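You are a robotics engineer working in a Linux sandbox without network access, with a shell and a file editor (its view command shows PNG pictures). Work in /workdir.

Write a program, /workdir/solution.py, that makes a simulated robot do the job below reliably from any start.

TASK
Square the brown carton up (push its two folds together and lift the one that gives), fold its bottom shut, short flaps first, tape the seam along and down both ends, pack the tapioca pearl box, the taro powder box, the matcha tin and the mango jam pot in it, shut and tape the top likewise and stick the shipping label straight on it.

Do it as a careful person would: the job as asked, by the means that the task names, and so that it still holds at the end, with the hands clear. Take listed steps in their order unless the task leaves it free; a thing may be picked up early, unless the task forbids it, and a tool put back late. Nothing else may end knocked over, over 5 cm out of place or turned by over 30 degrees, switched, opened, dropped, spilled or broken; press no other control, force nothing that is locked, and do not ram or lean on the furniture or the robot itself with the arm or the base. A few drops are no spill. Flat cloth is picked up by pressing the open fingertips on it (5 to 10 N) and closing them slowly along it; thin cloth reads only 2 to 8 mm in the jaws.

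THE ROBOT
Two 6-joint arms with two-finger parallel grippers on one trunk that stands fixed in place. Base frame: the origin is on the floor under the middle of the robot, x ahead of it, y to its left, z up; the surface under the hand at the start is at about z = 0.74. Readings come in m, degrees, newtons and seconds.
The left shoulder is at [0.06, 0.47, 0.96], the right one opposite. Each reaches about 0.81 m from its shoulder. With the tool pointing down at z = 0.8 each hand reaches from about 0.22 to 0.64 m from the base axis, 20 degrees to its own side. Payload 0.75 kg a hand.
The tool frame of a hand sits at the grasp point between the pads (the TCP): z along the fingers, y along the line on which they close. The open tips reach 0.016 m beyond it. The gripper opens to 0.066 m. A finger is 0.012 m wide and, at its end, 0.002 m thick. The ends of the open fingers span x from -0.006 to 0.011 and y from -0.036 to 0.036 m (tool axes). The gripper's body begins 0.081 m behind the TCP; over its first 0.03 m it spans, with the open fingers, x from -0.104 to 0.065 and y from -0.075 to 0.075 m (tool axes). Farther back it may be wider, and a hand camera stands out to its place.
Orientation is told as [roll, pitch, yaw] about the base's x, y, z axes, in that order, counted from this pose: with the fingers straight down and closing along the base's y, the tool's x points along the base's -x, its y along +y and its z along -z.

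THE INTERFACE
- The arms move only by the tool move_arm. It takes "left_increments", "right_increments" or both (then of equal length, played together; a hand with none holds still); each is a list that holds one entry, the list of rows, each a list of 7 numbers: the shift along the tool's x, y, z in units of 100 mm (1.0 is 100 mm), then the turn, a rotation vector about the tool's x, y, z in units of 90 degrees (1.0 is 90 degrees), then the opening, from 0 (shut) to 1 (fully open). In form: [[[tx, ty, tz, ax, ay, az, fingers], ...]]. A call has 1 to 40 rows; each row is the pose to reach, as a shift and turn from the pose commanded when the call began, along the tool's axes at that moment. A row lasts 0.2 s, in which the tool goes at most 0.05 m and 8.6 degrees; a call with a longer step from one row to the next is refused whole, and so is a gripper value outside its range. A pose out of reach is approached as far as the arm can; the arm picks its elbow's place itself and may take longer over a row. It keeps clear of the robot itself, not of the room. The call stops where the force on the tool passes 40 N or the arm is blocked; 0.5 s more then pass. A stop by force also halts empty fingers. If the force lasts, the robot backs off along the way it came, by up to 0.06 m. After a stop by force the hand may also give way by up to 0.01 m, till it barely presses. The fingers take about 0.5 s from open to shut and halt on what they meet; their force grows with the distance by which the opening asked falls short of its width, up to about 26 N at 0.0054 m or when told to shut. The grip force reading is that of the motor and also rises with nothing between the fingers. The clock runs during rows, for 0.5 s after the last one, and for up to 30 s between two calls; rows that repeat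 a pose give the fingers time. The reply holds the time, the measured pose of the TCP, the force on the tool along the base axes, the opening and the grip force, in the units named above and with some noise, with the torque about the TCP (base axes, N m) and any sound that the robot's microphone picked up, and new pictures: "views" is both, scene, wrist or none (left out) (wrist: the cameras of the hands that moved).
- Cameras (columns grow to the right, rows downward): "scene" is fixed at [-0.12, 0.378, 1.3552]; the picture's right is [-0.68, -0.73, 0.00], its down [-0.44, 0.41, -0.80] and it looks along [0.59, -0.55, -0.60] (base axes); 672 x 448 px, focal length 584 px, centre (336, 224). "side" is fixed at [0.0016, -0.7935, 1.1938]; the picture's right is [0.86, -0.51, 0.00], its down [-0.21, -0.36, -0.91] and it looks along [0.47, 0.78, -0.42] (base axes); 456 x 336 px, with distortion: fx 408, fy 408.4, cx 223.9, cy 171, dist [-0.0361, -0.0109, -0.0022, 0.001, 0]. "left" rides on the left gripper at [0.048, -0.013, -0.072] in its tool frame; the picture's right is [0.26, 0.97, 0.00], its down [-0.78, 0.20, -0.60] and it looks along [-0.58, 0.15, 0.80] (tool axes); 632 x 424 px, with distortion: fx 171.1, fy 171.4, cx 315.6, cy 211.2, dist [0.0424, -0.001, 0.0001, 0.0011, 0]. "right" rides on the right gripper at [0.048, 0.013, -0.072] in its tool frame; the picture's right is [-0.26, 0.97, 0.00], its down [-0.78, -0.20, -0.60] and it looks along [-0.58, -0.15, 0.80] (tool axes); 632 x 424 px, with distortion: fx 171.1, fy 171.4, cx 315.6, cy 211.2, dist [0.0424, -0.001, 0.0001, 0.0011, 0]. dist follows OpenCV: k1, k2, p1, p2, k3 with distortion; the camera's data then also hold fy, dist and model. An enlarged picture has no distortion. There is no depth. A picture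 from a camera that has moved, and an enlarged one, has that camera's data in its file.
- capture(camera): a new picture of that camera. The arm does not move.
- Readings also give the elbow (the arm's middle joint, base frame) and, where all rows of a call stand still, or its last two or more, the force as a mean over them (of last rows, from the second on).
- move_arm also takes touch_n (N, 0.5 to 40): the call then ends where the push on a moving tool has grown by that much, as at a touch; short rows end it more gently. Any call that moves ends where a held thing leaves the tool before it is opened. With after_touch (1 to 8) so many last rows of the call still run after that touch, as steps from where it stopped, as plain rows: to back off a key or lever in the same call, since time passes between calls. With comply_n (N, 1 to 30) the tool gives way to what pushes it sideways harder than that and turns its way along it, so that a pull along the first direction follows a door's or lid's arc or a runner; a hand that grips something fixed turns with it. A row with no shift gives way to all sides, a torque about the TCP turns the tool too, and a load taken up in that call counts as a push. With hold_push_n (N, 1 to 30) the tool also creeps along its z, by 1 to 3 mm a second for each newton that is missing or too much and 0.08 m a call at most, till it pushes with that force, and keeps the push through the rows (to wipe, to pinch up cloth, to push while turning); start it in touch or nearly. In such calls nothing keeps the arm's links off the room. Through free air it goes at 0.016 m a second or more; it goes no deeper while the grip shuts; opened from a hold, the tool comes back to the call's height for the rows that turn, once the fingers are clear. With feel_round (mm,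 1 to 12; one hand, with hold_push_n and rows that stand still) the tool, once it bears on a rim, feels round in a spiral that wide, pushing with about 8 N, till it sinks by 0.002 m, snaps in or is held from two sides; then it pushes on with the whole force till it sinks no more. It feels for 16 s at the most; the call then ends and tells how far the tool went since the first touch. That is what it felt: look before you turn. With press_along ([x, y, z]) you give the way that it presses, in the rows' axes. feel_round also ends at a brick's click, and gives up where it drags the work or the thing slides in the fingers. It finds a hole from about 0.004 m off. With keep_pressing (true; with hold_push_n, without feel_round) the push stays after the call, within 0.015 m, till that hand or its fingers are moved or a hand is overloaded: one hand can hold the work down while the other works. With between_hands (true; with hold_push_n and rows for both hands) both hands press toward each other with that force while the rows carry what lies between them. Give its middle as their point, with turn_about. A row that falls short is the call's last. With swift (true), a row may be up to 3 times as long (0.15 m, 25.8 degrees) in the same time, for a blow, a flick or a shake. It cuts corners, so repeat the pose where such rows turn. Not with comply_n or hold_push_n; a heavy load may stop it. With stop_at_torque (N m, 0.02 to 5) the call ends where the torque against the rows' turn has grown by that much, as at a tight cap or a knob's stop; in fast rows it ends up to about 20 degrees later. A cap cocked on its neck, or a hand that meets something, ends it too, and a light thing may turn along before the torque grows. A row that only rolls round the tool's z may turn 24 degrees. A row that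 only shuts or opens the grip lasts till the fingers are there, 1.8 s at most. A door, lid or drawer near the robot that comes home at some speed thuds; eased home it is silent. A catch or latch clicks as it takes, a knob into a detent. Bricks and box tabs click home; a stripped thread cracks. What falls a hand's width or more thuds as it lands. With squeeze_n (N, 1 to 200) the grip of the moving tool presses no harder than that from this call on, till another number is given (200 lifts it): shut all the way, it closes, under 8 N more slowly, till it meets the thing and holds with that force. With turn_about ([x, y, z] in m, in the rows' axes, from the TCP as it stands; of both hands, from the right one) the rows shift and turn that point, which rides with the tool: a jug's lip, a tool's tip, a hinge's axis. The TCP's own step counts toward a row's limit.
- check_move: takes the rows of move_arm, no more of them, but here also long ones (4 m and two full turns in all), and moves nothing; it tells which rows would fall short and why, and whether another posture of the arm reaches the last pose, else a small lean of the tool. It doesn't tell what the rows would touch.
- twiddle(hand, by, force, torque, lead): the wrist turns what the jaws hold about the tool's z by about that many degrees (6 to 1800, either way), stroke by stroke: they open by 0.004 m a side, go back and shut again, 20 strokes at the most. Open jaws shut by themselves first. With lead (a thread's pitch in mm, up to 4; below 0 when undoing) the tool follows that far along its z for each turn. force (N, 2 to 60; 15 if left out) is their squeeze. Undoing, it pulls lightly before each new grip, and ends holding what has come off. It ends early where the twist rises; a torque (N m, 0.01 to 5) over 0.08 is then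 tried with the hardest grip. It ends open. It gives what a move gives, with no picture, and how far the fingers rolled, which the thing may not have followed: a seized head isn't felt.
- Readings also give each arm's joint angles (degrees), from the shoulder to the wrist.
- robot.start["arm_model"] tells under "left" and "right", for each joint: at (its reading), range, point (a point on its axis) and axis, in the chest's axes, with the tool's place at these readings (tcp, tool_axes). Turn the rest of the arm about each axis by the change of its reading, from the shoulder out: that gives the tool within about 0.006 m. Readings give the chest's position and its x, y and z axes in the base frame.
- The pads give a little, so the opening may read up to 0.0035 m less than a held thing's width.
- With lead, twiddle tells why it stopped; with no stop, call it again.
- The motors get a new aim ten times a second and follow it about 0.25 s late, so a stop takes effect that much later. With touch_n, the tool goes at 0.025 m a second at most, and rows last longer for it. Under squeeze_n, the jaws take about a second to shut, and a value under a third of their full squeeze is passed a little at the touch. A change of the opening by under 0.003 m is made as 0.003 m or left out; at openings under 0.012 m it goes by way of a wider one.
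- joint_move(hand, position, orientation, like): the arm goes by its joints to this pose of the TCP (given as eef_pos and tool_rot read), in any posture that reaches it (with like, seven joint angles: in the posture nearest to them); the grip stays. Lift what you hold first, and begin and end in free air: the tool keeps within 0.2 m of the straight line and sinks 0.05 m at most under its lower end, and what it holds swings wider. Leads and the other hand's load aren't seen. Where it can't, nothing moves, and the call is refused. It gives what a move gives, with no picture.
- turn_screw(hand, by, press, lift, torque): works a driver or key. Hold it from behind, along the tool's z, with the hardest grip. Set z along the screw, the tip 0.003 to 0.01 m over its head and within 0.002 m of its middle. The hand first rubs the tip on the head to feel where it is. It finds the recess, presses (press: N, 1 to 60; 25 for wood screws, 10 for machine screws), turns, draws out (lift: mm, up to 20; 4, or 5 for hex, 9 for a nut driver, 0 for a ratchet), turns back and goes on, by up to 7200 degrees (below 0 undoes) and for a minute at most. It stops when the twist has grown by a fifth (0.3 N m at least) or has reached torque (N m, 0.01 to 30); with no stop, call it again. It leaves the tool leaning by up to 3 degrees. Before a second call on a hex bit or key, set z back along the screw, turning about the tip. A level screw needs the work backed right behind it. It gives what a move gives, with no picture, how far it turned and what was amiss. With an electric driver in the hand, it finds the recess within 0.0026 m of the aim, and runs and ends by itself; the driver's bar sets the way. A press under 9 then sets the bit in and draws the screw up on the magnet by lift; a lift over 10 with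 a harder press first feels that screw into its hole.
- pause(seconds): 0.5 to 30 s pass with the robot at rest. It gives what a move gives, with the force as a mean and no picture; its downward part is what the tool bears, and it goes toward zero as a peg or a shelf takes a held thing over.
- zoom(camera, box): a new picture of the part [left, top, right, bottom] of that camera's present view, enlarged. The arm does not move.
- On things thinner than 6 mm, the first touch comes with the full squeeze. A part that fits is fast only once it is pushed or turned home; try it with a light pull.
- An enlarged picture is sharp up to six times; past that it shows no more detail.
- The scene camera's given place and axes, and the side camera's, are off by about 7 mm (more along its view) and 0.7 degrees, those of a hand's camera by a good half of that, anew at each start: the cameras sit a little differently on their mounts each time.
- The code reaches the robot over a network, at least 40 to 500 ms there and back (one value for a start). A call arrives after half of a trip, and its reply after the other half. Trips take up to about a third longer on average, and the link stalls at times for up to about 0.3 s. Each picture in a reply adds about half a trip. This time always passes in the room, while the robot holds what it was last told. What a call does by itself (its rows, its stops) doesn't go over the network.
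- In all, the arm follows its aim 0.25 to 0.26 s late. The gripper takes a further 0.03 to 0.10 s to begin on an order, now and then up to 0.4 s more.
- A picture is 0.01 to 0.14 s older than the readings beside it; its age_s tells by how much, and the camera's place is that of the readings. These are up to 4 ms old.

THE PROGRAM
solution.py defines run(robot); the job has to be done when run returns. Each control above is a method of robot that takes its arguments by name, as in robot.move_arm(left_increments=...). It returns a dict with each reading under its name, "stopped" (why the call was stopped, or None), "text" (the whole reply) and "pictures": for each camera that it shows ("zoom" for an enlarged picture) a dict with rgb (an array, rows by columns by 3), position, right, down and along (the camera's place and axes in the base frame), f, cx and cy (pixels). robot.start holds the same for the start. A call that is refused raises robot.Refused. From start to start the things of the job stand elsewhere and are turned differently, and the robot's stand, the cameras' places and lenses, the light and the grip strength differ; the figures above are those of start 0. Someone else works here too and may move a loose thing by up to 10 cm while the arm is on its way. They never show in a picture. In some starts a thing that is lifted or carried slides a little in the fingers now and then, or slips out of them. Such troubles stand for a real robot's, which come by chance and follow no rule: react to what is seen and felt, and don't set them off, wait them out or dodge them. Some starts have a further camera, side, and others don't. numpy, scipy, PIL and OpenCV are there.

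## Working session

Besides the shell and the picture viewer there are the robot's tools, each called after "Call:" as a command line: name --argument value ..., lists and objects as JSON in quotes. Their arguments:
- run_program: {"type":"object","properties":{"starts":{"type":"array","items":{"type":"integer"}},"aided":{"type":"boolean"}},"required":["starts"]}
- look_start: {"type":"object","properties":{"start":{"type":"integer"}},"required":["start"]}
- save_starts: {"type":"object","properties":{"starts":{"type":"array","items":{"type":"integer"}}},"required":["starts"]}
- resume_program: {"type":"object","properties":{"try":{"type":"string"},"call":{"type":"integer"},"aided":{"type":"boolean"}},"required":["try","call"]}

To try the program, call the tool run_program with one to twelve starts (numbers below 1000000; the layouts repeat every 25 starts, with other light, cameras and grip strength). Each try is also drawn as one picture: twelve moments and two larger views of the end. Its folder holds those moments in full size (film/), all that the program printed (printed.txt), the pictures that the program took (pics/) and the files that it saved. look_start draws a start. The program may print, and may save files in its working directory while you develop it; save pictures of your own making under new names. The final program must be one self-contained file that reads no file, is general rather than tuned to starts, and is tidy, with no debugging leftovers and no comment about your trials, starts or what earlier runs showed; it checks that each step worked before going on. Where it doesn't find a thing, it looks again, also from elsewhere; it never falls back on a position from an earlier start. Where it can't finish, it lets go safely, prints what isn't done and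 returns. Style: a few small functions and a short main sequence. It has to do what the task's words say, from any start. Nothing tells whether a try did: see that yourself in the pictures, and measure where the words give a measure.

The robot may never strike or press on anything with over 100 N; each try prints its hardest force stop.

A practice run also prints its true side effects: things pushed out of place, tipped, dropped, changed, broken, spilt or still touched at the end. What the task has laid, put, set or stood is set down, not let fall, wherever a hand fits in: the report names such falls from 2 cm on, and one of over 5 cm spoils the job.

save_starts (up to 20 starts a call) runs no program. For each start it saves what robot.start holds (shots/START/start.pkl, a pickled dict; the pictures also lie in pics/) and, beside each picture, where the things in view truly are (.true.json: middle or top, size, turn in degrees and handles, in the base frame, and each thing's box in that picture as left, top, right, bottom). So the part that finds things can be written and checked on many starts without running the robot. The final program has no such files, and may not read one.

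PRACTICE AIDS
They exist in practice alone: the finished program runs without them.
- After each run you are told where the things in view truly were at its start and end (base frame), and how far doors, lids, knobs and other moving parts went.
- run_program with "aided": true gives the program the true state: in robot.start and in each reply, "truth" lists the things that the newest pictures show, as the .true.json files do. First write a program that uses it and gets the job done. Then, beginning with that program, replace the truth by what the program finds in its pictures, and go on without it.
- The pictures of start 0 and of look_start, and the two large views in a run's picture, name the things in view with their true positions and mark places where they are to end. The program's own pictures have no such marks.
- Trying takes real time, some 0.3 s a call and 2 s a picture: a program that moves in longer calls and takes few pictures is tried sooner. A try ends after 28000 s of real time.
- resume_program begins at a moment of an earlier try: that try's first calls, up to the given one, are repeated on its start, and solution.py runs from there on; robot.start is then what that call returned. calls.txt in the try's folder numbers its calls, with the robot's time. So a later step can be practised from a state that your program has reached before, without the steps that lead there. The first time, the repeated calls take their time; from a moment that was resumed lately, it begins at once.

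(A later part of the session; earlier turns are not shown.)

```bash
cd /workdir && wc -l src/*.py && cat src/g_tape.py
```

```text
  368 src/a_motion.py
  212 src/b_camera.py
  126 src/c_model.py
  147 src/c_search.py
  242 src/d_square.py
  117 src/e_flaps.py
  166 src/f_goods.py
  158 src/g_tape.py
   56 src/h_label.py
  175 src/i_main.py
   86 src/z_dev.py
 1853 total


# ---------------------------------------------------------------- the tape gun

ROLLER = vec(0.228, -0.0325, 0)         # from the middle of the handle: x along it, z along the roll's axis
GUN = [(0.1245, 0.0265, 0, 0.06), (0.18, -0.015, 0, 0.035), (0.217, -0.025, 0, 0.033), (-0.05, 0, 0, 0.022),
       (0, 0, 0, 0.022)]
GUN_HEIGHT = 0.029
GUN_GRASP = vec(0.0406, 0, 0.001), tool(0, 42, 180)
GUN_REST = Place((0.37, -0.645, TABLE), 0)
END = LENGTH / 2 + CARD + 0.012         # the roller's middle when it touches an end wall


def handle_pose(place, height=0.0, grip=None):
    return place.at(*(GUN_GRASP[0] + (GUN_HEIGHT + height) * Z)), place.axes @ GUN_GRASP[1], grip


def grasp_gun(rig):
    arm = rig.right
    rig.travel(arm, *handle_pose(rig.places['tape gun'], 0.09, 0.8))
    place = confirm(rig, arm, 'tape gun')
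    rig.move({arm: [handle_pose(place, 0.06), handle_pose(place)]}, step=0.012)
    shut_on(rig, arm, 'tape gun', 0.02)
    del rig.things['tape gun']
    return place


def leave_gun(rig, place):
    rig.release([rig.right], 0.8, 0.09)
    rig.places['tape gun'] = place
    if not locate(rig, 'tape gun', [look(rig, rig.right)]).near(place, 0.025, 12):
        raise Failed('the tape gun is not at its place')


def slide_gun(rig, goal):
    grasp_gun(rig)
    rig.move({rig.right: [handle_pose(goal)]}, step=0.012)
    leave_gun(rig, goal)


def carry_gun(arm, grasp):
    """grasp: the hand's pose in the gun's frame."""
    def in_hand(point):
        return grasp[1].T @ (point - grasp[0])

    arm.load = [(*in_hand(ball[:3]), ball[3]) for ball in GUN]
    arm.weight, arm.point = (3.0, in_hand(vec(0.105, 0.01, 0))), in_hand(ROLLER)


def see_grasp(rig):
    """The gun sags in the fingers. Gives the hand's pose in the gun's frame."""
    view = look(rig, rig.right)
    pos, rot = rig.right.pose()

    def grasp(n):
        return GUN_GRASP[0] + n[:3] / 1000, rotmat(np.radians(n[3:])) @ GUN_GRASP[1]

    def build(n):
        at, own = grasp(n)
        axes = rot @ own.T
        return [(placed(boxes, pos - axes @ (at + GUN_HEIGHT * Z), axes), *colours)
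                for boxes, *colours in LOOKS['tape gun'][0]]

    model = Model(build, (-3, 0, -1, 0, -7, -1), (3, 1, 3, 1, 7, 1), 0.008)
    fit([view], model, (24, 12, 6, 3, 2))
    rig.note('grasp', model)
    if model.share < 0.3:
        raise Failed('the tape gun does not sit well in the fingers')
    carry_gun(rig.right, grasp(model.numbers))
    return grasp(model.numbers)


def gun_pose(top, grasp, along, height, slope):
    """The roller is at this point of the seam; at slope 90 the handle stands straight over it."""
    axes = top.axes @ turn(Y, slope) @ turn(X, 90)
    return top.at(along, 0, height) + axes @ (grasp[0] - ROLLER), axes @ grasp[1], None


def take_gun(rig, top):
    """Bring it to the carton's far end."""
    arm, place = rig.right, grasp_gun(rig)
    carry_gun(arm, GUN_GRASP)
    arm.source = arm.aim
    rig.move({arm: [handle_pose(place, 0.12)]}, step=0.012)
    rig.travel(arm, *gun_pose(top, see_grasp(rig), END + 0.025, 0.05, 100))


def put_gun_down(rig, place):
    arm = rig.right
    if not arm.load:
        return slide_gun(rig, place)
    rig.travel(arm, *handle_pose(place, 0.11))
    rig.move({arm: [handle_pose(place, 0.03)]}, step=0.012)
    arm.unload()
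    rig.move({arm: [handle_pose(place)]}, step=0.008)
    leave_gun(rig, place)


def hold_aside(rig, top):
    """The left hand leaves the seam and bears on the carton next to it."""
    left, rot = rig.left, tool(-65, 65)
    left.push = 0 * Z
    rig.move({left: [(left.aim[0] + top.axes @ vec(0, aside, 0.03), None, None) for aside in (0, 0.1)]})
    rig.move({left: [top.pose(vec(0, 0.064, height), rot) for height in (0.02, 0)]}, step=0.015)
    bear_down(rig, left, 18)


def lay_tape(rig, top):
    """One strip from the far wall over the top and down the near wall. Gives whether it is whole: tape that
    sticks is heard to rip off the roll every few centimetres, and a strip that ends is heard to snap."""
    arm, grasp = rig.right, see_grasp(rig)
    steep = next((slope for slope in range(135, 110, -3)
                  if margin(arm.joints_for(*gun_pose(top, grasp, END + 0.012, -0.035, slope)[:2])) > 12), 110)

    def roll(points, push, step=0.008):
        arm.push = top.axes @ push
        reply = rig.move({arm: [gun_pose(top, grasp, along, height, min(slope, steep))
                                for along, height, slope in points]}, step=step)
        return ''.join(line for line in reply['text'].splitlines() if line.startswith('heard'))

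    def stuck(sounds, rips):
        return sounds.count('rip') >= rips and 'snap' not in sounds

    def far_wall():
        roll([(END + 0.025, 0.05, 100), (END + 0.025, -0.02, 120)], 0 * X, 0.025)
        for push in (4.5, 6, 7):
            roll([(END + 0.012, -0.035, 135)], 0 * X, 0.025)
            roll([(END - 0.002, -0.034, 135)], (1 - push) * X, 0.004)
            if 'rip' in roll([(END - 0.002, 0, 135)], Z - push * X):
                return True
        return False

    def far_half():
        return stuck(roll([(END - 0.001, 0.012, 130), (END - 0.005, 0.03, 125), (END - 0.018, 0.028, 120)], Z - 2 * X)
                     + roll([(END - 0.02, 0.012, 120)], -2 * X - 6 * Z)
                     + roll([(0.07, 0.012, 100), (0.01, 0.012, 85)], -1.5 * X - 6 * Z), 3)

    def near_half():
        hold_aside(rig, top)
        return stuck(roll([(-0.06, 0.012, 65), (-0.105, 0.012, 45), (-0.125, 0.012, 35)], -0.5 * X - 5 * Z)
                     + roll([(-0.142, 0.008, 30)], -Z) + roll([(-0.142, -0.006, 30), (-0.13, -0.006, 30)], 0 * X)
                     + roll([(0.008 - END, -0.006, 30)], 5 * X), 3)

    def near_wall():
        for push in (5, 6.5, 8):
            roll([(0.008 - END, -0.006, 30)], push * X)
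            if 'rip' in roll([(0.008 - END, -0.039, 30)], push * X - Z):
                return True
        return False

    whole = far_wall() and far_half() and near_half() and near_wall()
    along, height, _ = top.axes.T @ (arm.aim[0] + arm.aim[1] @ arm.point - top.centre)
    if along < -LENGTH / 2:
        roll([(-END - 0.025, height, 40)], 0 * X)
        roll([(-END - 0.04, 0.05, 45), (-END - 0.025, 0.12, 58)], 0 * X, 0.015)
    else:
        roll([(along + 0.02, 0.05, 100)], 0 * X)
    return whole
```

```bash
cd /workdir && cat src/a_motion.py && cat src/i_main.py && cat src/z_dev.py
```

```text
import re
from contextlib import suppress
from itertools import product

import cv2
import numpy as np
from scipy.ndimage import (binary_closing, binary_opening, distance_transform_edt, gaussian_filter1d,
                           map_coordinates, uniform_filter1d)
from scipy.spatial.transform import Rotation

X, Y, Z = np.eye(3)
TABLE = 0.74
DOWN = np.diag([-1.0, 1.0, -1.0])       # fingers straight down, closing along y
TIP = 0.016                             # from the grasp point to the fingertips
OPEN = 0.066


class Failed(Exception):
    """A step did not work."""


# ---------------------------------------------------------------- geometry

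def vec(*v):
    return np.array(v, float)


def unit(v):
    return np.asarray(v, float) / np.linalg.norm(v)


def wrap(degrees, period=360):
    return (degrees + period / 2) % period - period / 2


def turn(axis, degrees):
    a = np.radians(degrees)
    k = np.array([[0, -axis[2], axis[1]], [axis[2], 0, -axis[0]], [-axis[1], axis[0], 0]])
    return np.eye(3) + np.sin(a) * k + (1 - np.cos(a)) * k @ k


def rotvec(rot):
    return Rotation.from_matrix(rot).as_rotvec()


def rotmat(v):
    return Rotation.from_rotvec(v).as_matrix()


def heading(v):
    return np.degrees(np.arctan2(v[1], v[0]))


def level(azimuth):
    return turn(Z, azimuth)[:, 0]


def tool(azimuth, lean=0.0, roll=0.0):
    """Fingers leaning from straight down toward an azimuth; at roll 0 the camera is underneath."""
    return turn(Z, azimuth) @ turn(Y, -lean) @ DOWN @ turn(Z, roll)


def between(starts, ends, step):
    """Even steps from each start pose to its end pose; a radian of turn counts as 0.25 m."""
    legs = [(p0, r0, p1 - p0, rotvec(r1 @ r0.T)) for (p0, r0), (p1, r1) in zip(starts, ends)]
    length = max(max(np.linalg.norm(shift), 0.25 * np.linalg.norm(spin)) for *_, shift, spin in legs)
    count = max(1, int(np.ceil(length / step)))
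    return [[(pos + t * shift, rotmat(t * spin) @ rot) for pos, rot, shift, spin in legs]
            for t in np.arange(1, count + 1) / count]


# ---------------------------------------------------------------- arms

SHOULDER = {'left': vec(0.06, 0.47, 0.96), 'right': vec(0.06, -0.47, 0.96)}
UPPER, KINK, FORE, HAND = 0.3059, 11.31, 0.3, 0.1997
LIMITS = np.array([[-175, 175], [-104, 70], [20, 178], [-175, 175], [5, 126], [-175, 175]])
FLANGE = np.array([[0, 0, 1], [0, 1, 0], [-1, 0, 0.0]])
DROOP = vec(0, 0.15, 0.09, 0.2, 0.2, 0)             # degrees per N m of the arm's weight
STIFFNESS = vec(1.2, 5.5, 5.5, 1.2, 1.2, 0.15)       # N m per degree
FRICTION = vec(0.14, 0.8, 0.5, 0.3, 0.3, 0.2)       # degrees by which a joint stops short
LEVERS = np.radians([0.3, 0.3, 0.25, 0.15, 0.15, 0.15])     # metres of travel per degree, roughly
GRIPPER = [(0, -0.055, -0.085, 0.026), (0, 0, -0.09, 0.034), (0, 0.055, -0.085, 0.026), (0.05, 0, -0.075, 0.022),
           (-0.085, 0, -0.105, 0.032), (-0.045, 0, -0.125, 0.025), (0, 0, -0.14, 0.036)]
FINGER = [(0.002, 0.009, 0.007), (0.007, -0.012, 0.012), (0.015, -0.042, 0.02)]
HULL = np.array([(0, 0, -0.171, 0.047), (-0.096, 0, -0.115, 0.037), (0.045, 0, -0.086, 0.036),
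                 (0, 0.042, -0.081, 0.051), (0, -0.042, -0.081, 0.051), (0, 0.028, -0.018, 0.04),
                 (0, -0.028, -0.018, 0.04)])        # the hand as the robot sees it when it keeps clear of its stand


def chain(side, q):
    """Forward kinematics: points and axes of the joints, and the tool's position and axes."""
    s = -1 if side == 'left' else 1
    waist = turn(Z, s * q[0])
    elbow = SHOULDER[side] + UPPER * (waist @ turn(Y, q[1] + KINK))[:, 2]
    fore = waist @ turn(Y, q[1] + q[2] - 90) @ turn(X, s * q[3])
    wrist = elbow + FORE * fore[:, 0]
    hand = fore @ turn(Y, q[4]) @ turn(X, s * q[5])
    points = np.array([SHOULDER[side], SHOULDER[side], elbow, wrist, wrist, wrist])
    axes = np.array([s * Z, waist[:, 1], waist[:, 1], s * fore[:, 0], fore[:, 1], s * hand[:, 0]])
    return points, axes, wrist + HAND * hand[:, 0], hand @ FLANGE


def posture(side, pos, rot):
    """Inverse kinematics, with the arm stretched if the pose is too far."""
    s = -1 if side == 'left' else 1
    w = pos - HAND * rot[:, 2] - SHOULDER[side]
    d = np.clip(np.linalg.norm(w), 0.02, UPPER + FORE)
    lift = np.arccos(min(1, (UPPER ** 2 + d * d - FORE ** 2) / (2 * UPPER * d)))
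    q1 = np.degrees(np.arctan2(np.hypot(w[0], w[1]), w[2]) - lift) - KINK
    q2 = np.degrees(np.arccos(min(1, (d * d - UPPER ** 2 - FORE ** 2) / (2 * UPPER * FORE)))) + KINK
    m = (turn(Z, heading(w)) @ turn(Y, q1 + q2 - 90)).T @ rot @ FLANGE.T
    q3, q4, q5 = np.degrees([np.arctan2(m[1, 0], -m[2, 0]), np.arccos(np.clip(m[0, 0], -1, 1)),
                             np.arctan2(m[0, 1], m[0, 2])])
    return vec(s * heading(w), q1, q2, s * q3, q4, s * q5)


def margin(q):
    """Degrees left to the nearest end of a joint's range."""
    return min((q - LIMITS[:, 0]).min(), (LIMITS[:, 1] - q).min())


def weight_torques(side, q):
    points, axes, _, rot = chain(side, q)
    shoulder, elbow, wrist = points[1:4]
    masses = [(0.8, 0.3 * shoulder + 0.7 * elbow, 1), (0.73, 0.38 * elbow + 0.62 * wrist, 2),
              (0.87, wrist + 0.1 * rot[:, 2] - 0.017 * rot[:, 0], 5)]
    return sum((np.cross(c - points, -9.8 * m * Z) * axes).sum(1) * (np.arange(6) <= last)
               for m, c, last in masses)


def balls(side, q, width, load=()):
    """The forearm, the hand and its load as balls: rows of x, y, z, radius."""
    points, _, pos, rot = chain(side, q)
    fingers = [(0, s * (width / 2 + out), z, r) for s in (-1, 1) for out, z, r in FINGER]
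    hand = np.array(GRIPPER + fingers + list(load))
    hand[:, :3] = pos + hand[:, :3] @ rot.T
    return np.vstack([hand, np.column_stack([np.linspace(points[2], points[3], 7), np.full(7, 0.04)])])


def box(centre, axes, size):
    return np.asarray(centre, float), axes, np.asarray(size) / 2


FIXTURES = [box((0.5, 0, TABLE - 0.1), np.eye(3), (2, 3, 0.2)),         # the table
            box((0, 0, 0.66), np.eye(3), (0.34, 1.24, 0.38)),           # the robot's stand
            box((0.9, -0.2, 0.88), np.eye(3), (0.4, 0.7, 0.28))]        # the back of the table, with the leaflet
NOTHING = np.array([[9.0, 9, 9, 0]])


class Room:
    """Boxes and balls to keep clear of."""

    def __init__(self, boxes, others=NOTHING):
        self.centres, self.axes, self.halves = map(np.array, zip(*boxes))
        self.others = others

    def clearance(self, own):
        over = np.abs(np.einsum('bkj,kji->bki', own[:, None, :3] - self.centres, self.axes)) - self.halves
        to_boxes = np.linalg.norm(np.maximum(over, 0), axis=2) + np.minimum(over.max(2), 0)
        to_others = np.linalg.norm(own[:, None, :3] - self.others[:, :3], axis=2) - self.others[:, 3]
        return (np.minimum(to_boxes.min(1), to_others.min(1)) - own[:, 3]).min()


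GUARDED = Room([box((0, 0, 0.6), np.eye(3), (0.326, 1.3, 0.452))])


def route(clearance, start, goal):
    """Joint angles along a short way that keeps clear, by way of up to two random postures."""
    def steps(corners):
        return np.vstack([np.linspace(a, b, 2 + int(np.abs(b - a) @ LEVERS / 0.035))[1:]
                          for a, b in zip(corners, corners[1:])])

    def free(way):
        ends = [(start, clearance(start)), (goal, clearance(goal))]
        return all(clearance(q) > min(0.03, *(c - 0.003 + 0.15 * np.abs(q - end) @ LEVERS for end, c in ends))
                   for q in way[random.permutation(len(way))])

    if margin(goal) < 0:
        raise Failed('a pose is out of reach')
    random = np.random.default_rng(0)
    if free(steps([start, goal])):
        return steps([start, goal])
    for spread in (8, 14, 20, 30, 45):
        ways = []
        for count in (1, 2) * 120:
            vias = [start + (goal - start) * t + spread * (random.normal(size=6) - vec(0, 0.7, 0.3, 0, 0, 0))
                    for t in np.sort(random.random(count))]
            if min(map(margin, vias)) > 8:
                ways.append(steps([start, *vias, goal]))
        for way in sorted(ways, key=len):
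            if free(way):
                return way
    raise Failed('there is no free way for an arm')


class Arm:
    """One arm. Its poses are true poses: the joints' offsets, droop and friction are allowed for."""

    def __init__(self, side, reading):
        self.side = side
        self.base = np.zeros(3)             # true minus given place of its shoulder, in mm
        self.offset = np.zeros(6)           # true minus read joint angles
        self.mount = np.zeros(6)            # true minus given camera pose: mm and degrees in the tool's axes
        self.table = None                   # the table's colour in its camera
        self.slack = np.zeros(6)            # the way in which each joint moved last
        self.unload()
        self.read(reading)
        self.grip = 1.0
        self.lost = False                   # whether the pose last commanded is uncertain
        self.restart()

    def unload(self):
        self.load = []                      # balls round the thing in the hand
        self.weight = 0.0, np.zeros(3)      # its weight and its middle, in the tool's axes
        self.point = TIP * Z                # where the tool pushes, in its own axes
        self.source = None                  # the pose at which the thing was picked up

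    def read(self, reading):
        self.q = np.delete(reading[self.side + '_joint angles'], 2)
        self.width = reading[self.side + '_width']
        self.force = np.array(reading[self.side + '_wrist_force'])

    def tool_at(self, q):
        pos, rot = chain(self.side, q)[2:]
        return pos + self.base / 1000, rot

    def joints_for(self, pos, rot):
        return posture(self.side, pos - self.base / 1000, rot)

    def pose(self):
        return self.tool_at(self.q + self.offset)

    def tips(self):
        pos, rot = self.pose()
        return pos + TIP * rot[:, 2]

    def trail(self):
        """How far the tool is from its aim."""
        return np.linalg.norm(self.pose()[0] - self.aim[0])

    def balls(self, q=None, grip=None):
        own = balls(self.side, self.aim_q if q is None else q, max(self.width, OPEN * (grip or 0)), self.load)
        return own + np.r_[self.base / 1000, 0]

    def restart(self):
        """Go on from where the arm is."""
        self.push = np.zeros(3)             # the force that the tool is to exert
        self.aim = self.pose()
        self.aim_q = self.q + self.offset
        self.sent = self.command(self.aim_q, self.push)

    def command(self, q, push):
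        points, axes, pos, rot = chain(self.side, q)
        weight, middle = self.weight
        torques = sum((np.cross(pos + rot @ at - points, force) * axes).sum(1)
                      for at, force in ((self.point, push), (middle, weight * Z)))
        motor = (q - self.offset - DROOP * weight_torques(self.side, q) + FRICTION * self.slack
                 + torques / STIFFNESS)
        return chain(self.side, motor)[2:]

    def leeway(self, q, push=0 * Z):
        """How far the command stays from the zone that the robot keeps free round its stand."""
        pos, rot = self.command(q, push)
        return GUARDED.clearance(np.column_stack([pos + HULL[:, :3] @ rot.T, HULL[:, 3]]))

    def advance(self, pos, rot):
        """Make a pose the aim and give the command that leads there."""
        q = self.joints_for(pos, rot)
        self.slack = np.clip(self.slack + wrap(q - self.aim_q) / 0.4, -1, 1)
        self.aim, self.aim_q = (pos, rot), q
        return self.command(q, self.push)


class Rig:
    """The robot: moves its arms and takes pictures."""

    def __init__(self, robot):
        self.robot = robot
        self.left, self.right = Arm('left', robot.start), Arm('right', robot.start)
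        self.arms = self.left, self.right
        self.places = {}                    # name: where it was seen last
        self.things = {}                    # name: boxes that the arms keep clear of
        self.packed = []                    # the goods that are in the carton
        self.bent = set()                   # the upper flaps that have been bent: 'long', near (-1) and far (1)
        self.spare = None                   # a map of the room that there is on the table

    def call(self, name, **arguments):
        reply = getattr(self.robot, name)(**arguments)
        if 'left_width' in reply:
            self.left.read(reply)
            self.right.read(reply)
        return reply

    def other(self, arm):
        return self.left if arm is self.right else self.right

    def boxes(self, *without):
        return [b for name, boxes in self.things.items() if name not in without for b in boxes]

    def ease(self, arm, poses, *without):
        """From 0 to 1, how well the arm can take these poses; below 0 it can't."""
        postures = [arm.joints_for(*pose[:2]) for pose in poses]
        joints = (min(map(margin, postures)) - 3) / 25
        if joints < 0:
            return joints
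        hand = np.vstack([arm.balls(q, 1) for q in postures])
        return min(1, joints, arm.leeway(postures[0]) / 0.02,
                   (Room(FIXTURES[2:] + self.boxes(*without)).clearance(hand) + 0.002) / 0.017)

    def anchor(self, arm):
        """Moves are told relative to the last command; one absolute move makes that command known again."""
        pos, rot = arm.sent
        try:
            self.call('joint_move', hand=arm.side, position=pos.tolist(), like=np.insert(arm.q, 2, 0).tolist(),
                      orientation=Rotation.from_matrix(rot @ DOWN.T).as_euler('xyz', degrees=True).tolist())
            arm.lost = False
        except self.robot.Refused:
            pass

    def travel(self, arm, pos, rot, grip=None, **options):
        """Go through free air, round the things that are known."""
        if arm.lost:
            self.anchor(arm)
        room = Room(FIXTURES + self.boxes(), self.other(arm).balls())
        way = route(lambda q: room.clearance(arm.balls(q, grip)), arm.aim_q, arm.joints_for(pos, rot))
        return self.move({arm: [(*arm.tool_at(q), grip) for q in way]}, step=0.035, **options)

    def move(self, paths, step=0.025, **options):
        """Follow {arm: [(position, axes, opening), ...]}; None keeps a value. Gives the last reply."""
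        arms = list(paths)
        rows = [[arm.sent + (arm.grip,) for arm in arms]]
        for goals in zip(*paths.values()):
            ends = []
            for arm, (pos, rot, grip) in zip(arms, goals):
                ends.append((arm.aim[0] if pos is None else pos, arm.aim[1] if rot is None else rot))
                arm.grip = arm.grip if grip is None else grip
            for poses in between([arm.aim for arm in arms], ends, step):
                commands = [arm.advance(*pose) for arm, pose in zip(arms, poses)]
                rows += [[pose + (arm.grip,) for arm, pose in zip(arms, part)]
                         for part in between([row[:2] for row in rows[-1]], commands, 0.035)]
        for first in range(1, len(rows), 40):
            increments = {}
            for arm, part in zip(arms, zip(*rows[first:first + 40])):
                pos, rot = arm.sent
                increments[arm.side + '_increments'] = [[
                    [*(rot.T @ (p - pos) * 10).tolist(), *(rotvec(rot.T @ r) * 2 / np.pi).tolist(), float(g)]
                    for p, r, g in part]]
                arm.sent = part[-1][:2]
            reply = self.call('move_arm', **increments, **options)
            self.judge(reply)
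        return reply

    def judge(self, reply):
        short = [(float(m), float(d)) for m, d in re.findall(r'short by ([\d.]+) m and ([\d.]+) deg', reply['text'])]
        for arm in self.arms:
            arm.lost |= bool(reply['stopped'] or short)
            if reply['stopped']:
                arm.restart()
                arm.sent = chain(arm.side, arm.q)[2:]
        if reply['stopped'] or any(m > 0.012 or d > 8 for m, d in short):
            raise Failed('an arm was stopped' if reply['stopped'] else 'a pose is out of reach')

    def go(self, arm, pos=None, rot=None, grip=None, **options):
        return self.move({arm: [(pos, rot, grip)]}, **options)

    def release(self, arms, opening, lift):
        self.move({arm: [(None, None, opening)] for arm in arms})
        self.move({arm: [(arm.aim[0] + lift * Z, None, None)] for arm in arms})


# ---------------------------------------------------------------- the job

def back_off(rig, arms):
    """Put back what is in a hand, open the fingers and lift the hands clear."""
    for arm in arms:
        arm.push = 0 * Z
    for arm in arms[::-1]:
        with suppress(Failed, rig.robot.Refused):
            if arm.source and arm.width > 0.015:
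                put(rig, arm, *arm.source, way=[0.1 * Z])
        arm.unload()
        pos, rot = arm.pose()
        clear = pos + 0.06 * unit(Z - rot[:, 2])
        for goal in (pos, clear, vec(*clear[:2], max(clear[2], 0.97))):
            with suppress(Failed, rig.robot.Refused):
                rig.go(arm, goal, grip=min(1, arm.width / OPEN + 0.2) if goal is pos else None, step=0.015)


def attempt(rig, step, *arguments, arms=None):
    """If the step fails, these arms (or both) back off and look round, and it is tried again."""
    for tries_left in (2, 1, 0):
        try:
            return step(rig, *arguments)
        except (Failed, rig.robot.Refused) as trouble:
            rig.note('RETRY', trouble)
            back_off(rig, arms or rig.arms)
            if not tries_left:
                raise
            if rig.spare is not None:
                look_round(rig, arms or rig.arms)


def make_room(rig):
    """Move the tape gun and the goods out of the way, and choose where to open the carton."""
    if not rig.places['tape gun'].near(GUN_REST, 0.025, 12):
        slide_gun(rig, GUN_REST)
    flat, goal = rig.places['carton'], opening_place(rig)
    swept = [box(place.at(0, -0.085, 0), place.axes, (0.285, 0.42, 0.2))
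             for place in (flat.toward(goal, t) for t in (0.4, 0.7, 1))]
    clear_way(rig, swept + [box(goal.at(0, 0.1, 0), goal.axes, (0.285, 0.09, 0.2)),
                            box((0.45, -0.25, TABLE), np.eye(3), (0.6, 0.51, 0.2))])
    rig.places['opening'] = goal
    rig.note('goal', goal.numbers())


def open_carton(rig):
    flat = drag_flat(rig, rig.places['opening'])
    push_folds(rig, flat)


def stand_sleeve(rig):
    model = carton_model('lying', rig.places['carton'], 55)
    lying = find_carton(rig, model, rig.arms)
    angle = model.numbers[3] + 10
    corner = WORK.at(*(0.06 * X - slant(angle))) + ROOMY
    stand_up(rig, lying, upper_edge(angle), HEIGHT + 2 * FLAP, Place(corner, WORK.yaw - 90))
    rig.places['carton'] = Place(WORK.centre + ROOMY, WORK.yaw)


def square_up(rig):
    angle = 62
    for _ in range(3):
        model = carton_model('on its flaps', rig.places['carton'], angle)
        place = find_carton(rig, model, rig.arms)
        if abs(model.numbers[3] - 90) < 5:
            return
        overbend(rig, rim_of(place, 'on its flaps'), model.numbers[3])
        rig.places['carton'], angle = WORK, 90
    raise Failed('the carton does not stay square')


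def centre(rig, stance, top, goal=WORK):
    """Bring the open carton to its place. Gives its rim."""
    for _ in range(3):
        place = find_carton(rig, carton_model(stance, rig.places['carton'], top=top), rig.arms)
        if place.near(goal, 0.012, 3):
            break
        slide(rig, rim_of(place, stance), rim_of(goal, stance))
        rig.places['carton'] = goal
    return rim_of(place, stance)


def fold_short(rig, stance):
    fold_short_flaps(rig, centre(rig, stance, STRAIGHT), 128 if stance == 'upright' else 138)


def seal(rig, stance):
    """Fold the long flaps and tape them; the right hand ends with the gun."""
    fresh = 'long' not in rig.bent
    if fresh:
        rim = centre(rig, stance, SHORT_FOLDED)
        hold_short_flaps(rig, rim)
        rig.bent.add('long')
    else:
        rim = rim_of(find_carton(rig, carton_model(stance, rig.places['carton'], top=AJAR), rig.arms), stance)
    fold_long_flaps(rig, rim, fresh)
    place = find_carton(rig, carton_model(stance, rig.places['carton'], top=SHUT), [rig.right])
    top = rim_of(place, stance).shifted(0, 0, CARD)
    attempt(rig, take_gun, top, arms=[rig.right])
    if not any(lay_tape(rig, top) for _ in range(2)):
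        raise Failed('the tape does not stick')
    lift_off(rig, rig.left, 0.06)


def rest_gun(rig):
    put_gun_down(rig, GUN_REST)


def return_gun(rig):
    put_gun_down(rig, rig.places['home of the gun'])


def lay_on_end(rig):
    place = find_carton(rig, carton_model('on its flaps', rig.places['carton'], top=SHUT), rig.arms)
    rig.places['carton'] = tip_over(rig, rim_of(place, 'on its flaps').shifted(0, 0, CARD))


def stand_carton(rig):
    lying = find_carton(rig, carton_model('on its end', rig.places['carton']), rig.arms)
    stand_up(rig, lying, vec(-0.129, 0, 0.2452), 0.1825, PACK.shifted(0.1217, 0, 0))
    rig.places['carton'], rig.bent = PACK, set()


def label_place(rig):
    """On the left long flap, beside the seam."""
    place = find_carton(rig, carton_model('upright', rig.places['carton'], top=SHUT), rig.arms)
    return rim_of(place, 'upright').shifted(0, 0.041, CARD)


def stick_label(rig):
    goal = label_place(rig)
    label = locate(rig, 'label', [look(rig, rig.left)]).shifted(0, 0, LABEL_HEIGHT)
    azimuth = max(range(-20, 21, 4), key=lambda azimuth: min(
        margin(rig.left.joints_for(*pose[:2])) - abs(azimuth) / 4
        for pose in label_poses(label, PEEL, azimuth, 72) + label_poses(goal, LAY, azimuth, 66)))
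    rig.note('azimuth', azimuth)
    take_label(rig, label_poses(label, PEEL, azimuth, 72))
    if agrees(rig, label_model(label), 0.5, [rig.left]):
        raise Failed('the label is still on the feeder')
    lay_label(rig, goal, label_poses(goal, LAY, azimuth, 66))
    goal = label_place(rig)
    model = label_model(goal)
    if not agrees(rig, model, 0.5) or not spot(model.numbers).near(spot(goal.numbers()), 0.03, 6):
        raise Failed('the label is not straight on the carton')


STEPS = [('find the things', survey),
         ('make room on the table', make_room),
         ('open the flat carton', open_carton),
         ('stand it bottom up', stand_sleeve),
         ('square it', square_up),
         ('fold the short bottom flaps', fold_short, 'on its flaps'),
         ('shut and tape the bottom', seal, 'on its flaps'),
         ('lay the tape gun aside', rest_gun),
         ('tip the carton over', lay_on_end),
         ('stand it upright', stand_carton),
         ('bring it into place', centre, 'upright', STRAIGHT, PACK),
         *((f'pack the {name}', pack, name) for name in GOODS),
         ('fold the short top flaps', fold_short, 'upright'),
         ('shut and tape the top', seal, 'upright'),
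         ('put the tape gun back', return_gun),
         ('stick the label on', stick_label)]


def run(robot):
    rig = Rig(robot)
    for done, (_, step, *arguments) in enumerate(STEPS):
        try:
            attempt(rig, step, *arguments)
        except (Failed, robot.Refused) as trouble:
            print(f'Gave up: {trouble}. Not done: ' + '; '.join(text for text, *_ in STEPS[done:]) + '.')
            return
    print('The carton is packed, taped and labelled.')


# ---- DEV
import pickle, traceback, os, time, copy
np.set_printoptions(precision=3, suppress=True, linewidth=200)
LOG=[]; _out=[]; TRUTH={}; MARKS=[]; FINDS=[]
def log(*a): _out.append(' '.join(str(v) for v in a))
LOW={}; _adv=Arm.advance
def _advance(self,pos,rot):
    r=_adv(self,pos,rot); m=np.minimum(self.aim_q-LIMITS[:,0],LIMITS[:,1]-self.aim_q); lw=self.leeway(self.aim_q,self.push); o=LOW.get(self.side,(999,0,9))
    LOW[self.side]=(*((m.min(),m.argmin()) if m.min()<o[0] else o[:2]),min(lw,o[2])); return r
Arm.advance=_advance
_call=Rig.call
def _note(r):
    for t in r.get('truth') or []: TRUTH[t['name'].replace('brown carton ','')]=t
def _devcall(self,name,**k):
    self.n+=1
    try: r=_call(self,name,**k)
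    except self.robot.Refused as e: log(f'[{self.n}] REFUSED',name,str(e)[:150]); raise
    _note(r)
    low=dict(LOW); LOW.clear()
    LOG.append(dict(low=low,site=[(f.name,f.lineno) for f in traceback.extract_stack()[-9:-1]],n=self.n,name=name,args=k,reply={a:b for a,b in r.items() if a!='pictures'},arms={a.side:dict(a.__dict__) for a in self.arms}))
    if r.get('stopped'): log(f'[{self.n}] STOP',r['stopped'][:110],'<',' '.join(f.name for f in traceback.extract_stack()[-6:-1]))
    for l in r['text'].split('\n'):
        if ':' not in l or any(w in l for w in('sound','heard','short','held','left the')):
            if name not in('zoom','capture') and l!=r.get('stopped') and set(l[7:].split(', '))!={'rip'}: log(f'[{self.n}] TEXT',l[:160])
    return r
Rig.call=_devcall
Rig.note=lambda s,*a:log(f'[{s.n}]',*(f'{v.numbers.round(1)} share {v.share:.2f}' if isinstance(v,Model) else v for v in a))
def show(rig,tag,*arms):
    for a in arms:
        p,R=a.pose()
        log(f'[{rig.n}] {tag} {a.side[0]}',np.round(p,3),'err',np.round((p-a.aim[0])*1e3).astype(int),np.round(np.degrees(rotvec(R@a.aim[1].T)),1),'F',a.force,'w',a.width,'q',np.round(a.q).astype(int))
def flaps():
    return ' '.join(''.join(w[0] for w in k.split())+f"={t['now']:.0f}" for k,t in sorted(TRUTH.items()) if 'now' in t and min(abs(t['now']),abs(t['now']-90))>2.5 and k not in('left wall','back wall'))
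def angles(tag=""): log('   ',tag,flaps(),'| C',TRUTH['brown carton']['centre'],TRUTH['brown carton']['yaw'],TRUTH['brown carton']['tilt'])
def snap(rig,cam='scene'): return rig.call('capture',camera=cam)
def truth_of(name):
    T=TRUTH
    if name=='carton':
        f=vec(*T['brown carton']['centre'])
        if f[2]<.75: return vec(*f[:2]*1e3,T['brown carton']['yaw']+90)
        c=(f+vec(*T['back wall']['centre']))/2; return vec(*c[:2]*1e3,T['brown carton']['yaw'])
    if name=='tape gun': t=T['red tape gun']; return vec(*(vec(*t['handles'][0])+.0054*level(t['yaw']))[:2]*1e3,t['yaw'])
    if name=='label': t=T['shipping label']; return vec(*vec(*t['centre'][:2])*1e3,t['yaw']+90)
    t=T[name]; return vec(*vec(*t['centre'][:2])*1e3,t['yaw'] if 'box' in name else 0)
_find=find
def find(rig,name,model,yaws,views,arms):
    n0=model.numbers.copy(); t0=time.process_time(); k0=rig.n
    try: return _find(rig,name,model,yaws,views,arms)
    finally:
        try: e=model.numbers[:3]-truth_of(name); e[2]=wrap(e[2],180); e=e.round(1)
        except Exception: e=''
        log(f'[{rig.n}] {name[:6]}',*model.numbers[:4].round().astype(int),'sh %.2f'%model.share,'e',*(np.round(e).astype(int) if len(e) else ''),flaps() if name=='carton' else '','TOUR' if rig.n>k0 else '')
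def mark(rig,k):
    MARKS.append((k,rig.n,copy.deepcopy(({a.side:a.__dict__ for a in rig.arms},{key:v for key,v in rig.__dict__.items() if key not in('robot','left','right','arms','move')},TRUTH))))
def resume(rig,run,k):
    marks=pickle.load(open(f'/workdir/runs/{run}/marks.pkl','rb')); MARKS.extend(m for m in marks if m[0]<k)
    _,n,(arms,rest,truth)=[m for m in marks if m[0]==k][0]
    for a in rig.arms: a.__dict__.update(arms[a.side])
    rig.__dict__.update(rest); TRUTH.update(truth)
def steps(rig,first=0,last=99):
    for k,(_,step,*args) in enumerate(STEPS):
        if first<=k<=last:
            mark(rig,k); log(f'== {k} {step.__name__} at call {rig.n}'); attempt(rig,step,*args)
    mark(rig,last+1); log(f'== end at call {rig.n}')
def run(robot):
    import sys,types
    m=sys.modules['devplace']=types.ModuleType('devplace'); m.Place=Place; Place.__module__='devplace'
    rig=Rig(robot); rig.n=0; _note(robot.start)
    try: main(rig)
    except Exception as e: log('FAIL',repr(e),' > '.join(f'{f.name}:{f.lineno}' for f in traceback.extract_tb(e.__traceback__)[3:]))
    finally:
        open('out.txt','w').write('\n'.join(_out)+'\n'); pickle.dump(LOG,open('log.pkl','wb')); pickle.dump(MARKS,open('marks.pkl','wb'))
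def zoomat(rig,cam,P,half,pic=None):
    pic=pic or snap(rig,cam)['pictures'][cam]
    H,W=pic['rgb'].shape[:2]; u,v=project(pic,P); hv=half*H/W
    l=np.clip(u-half,0,W-2*half); t=np.clip(v-hv,0,H-2*hv)
    rig.call('zoom',camera=cam,box=[int(x) for x in(l,t,l+2*half,t+2*hv)]); return pic
def watch(rig,cam='scene'):
    move=rig.move
    def m(paths,**k):
        r=move(paths,**k); snap(rig,cam)
        log(f'[{rig.n}]',sys._getframe(1).f_code.co_name[:12],truth_of('carton').round(),flaps(),'|',*(f"{a.side[0]}{np.round((a.pose()[0]-a.aim[0])*1e3).astype(int)}" for a in paths)); return r
    rig.move=m
import sys
```

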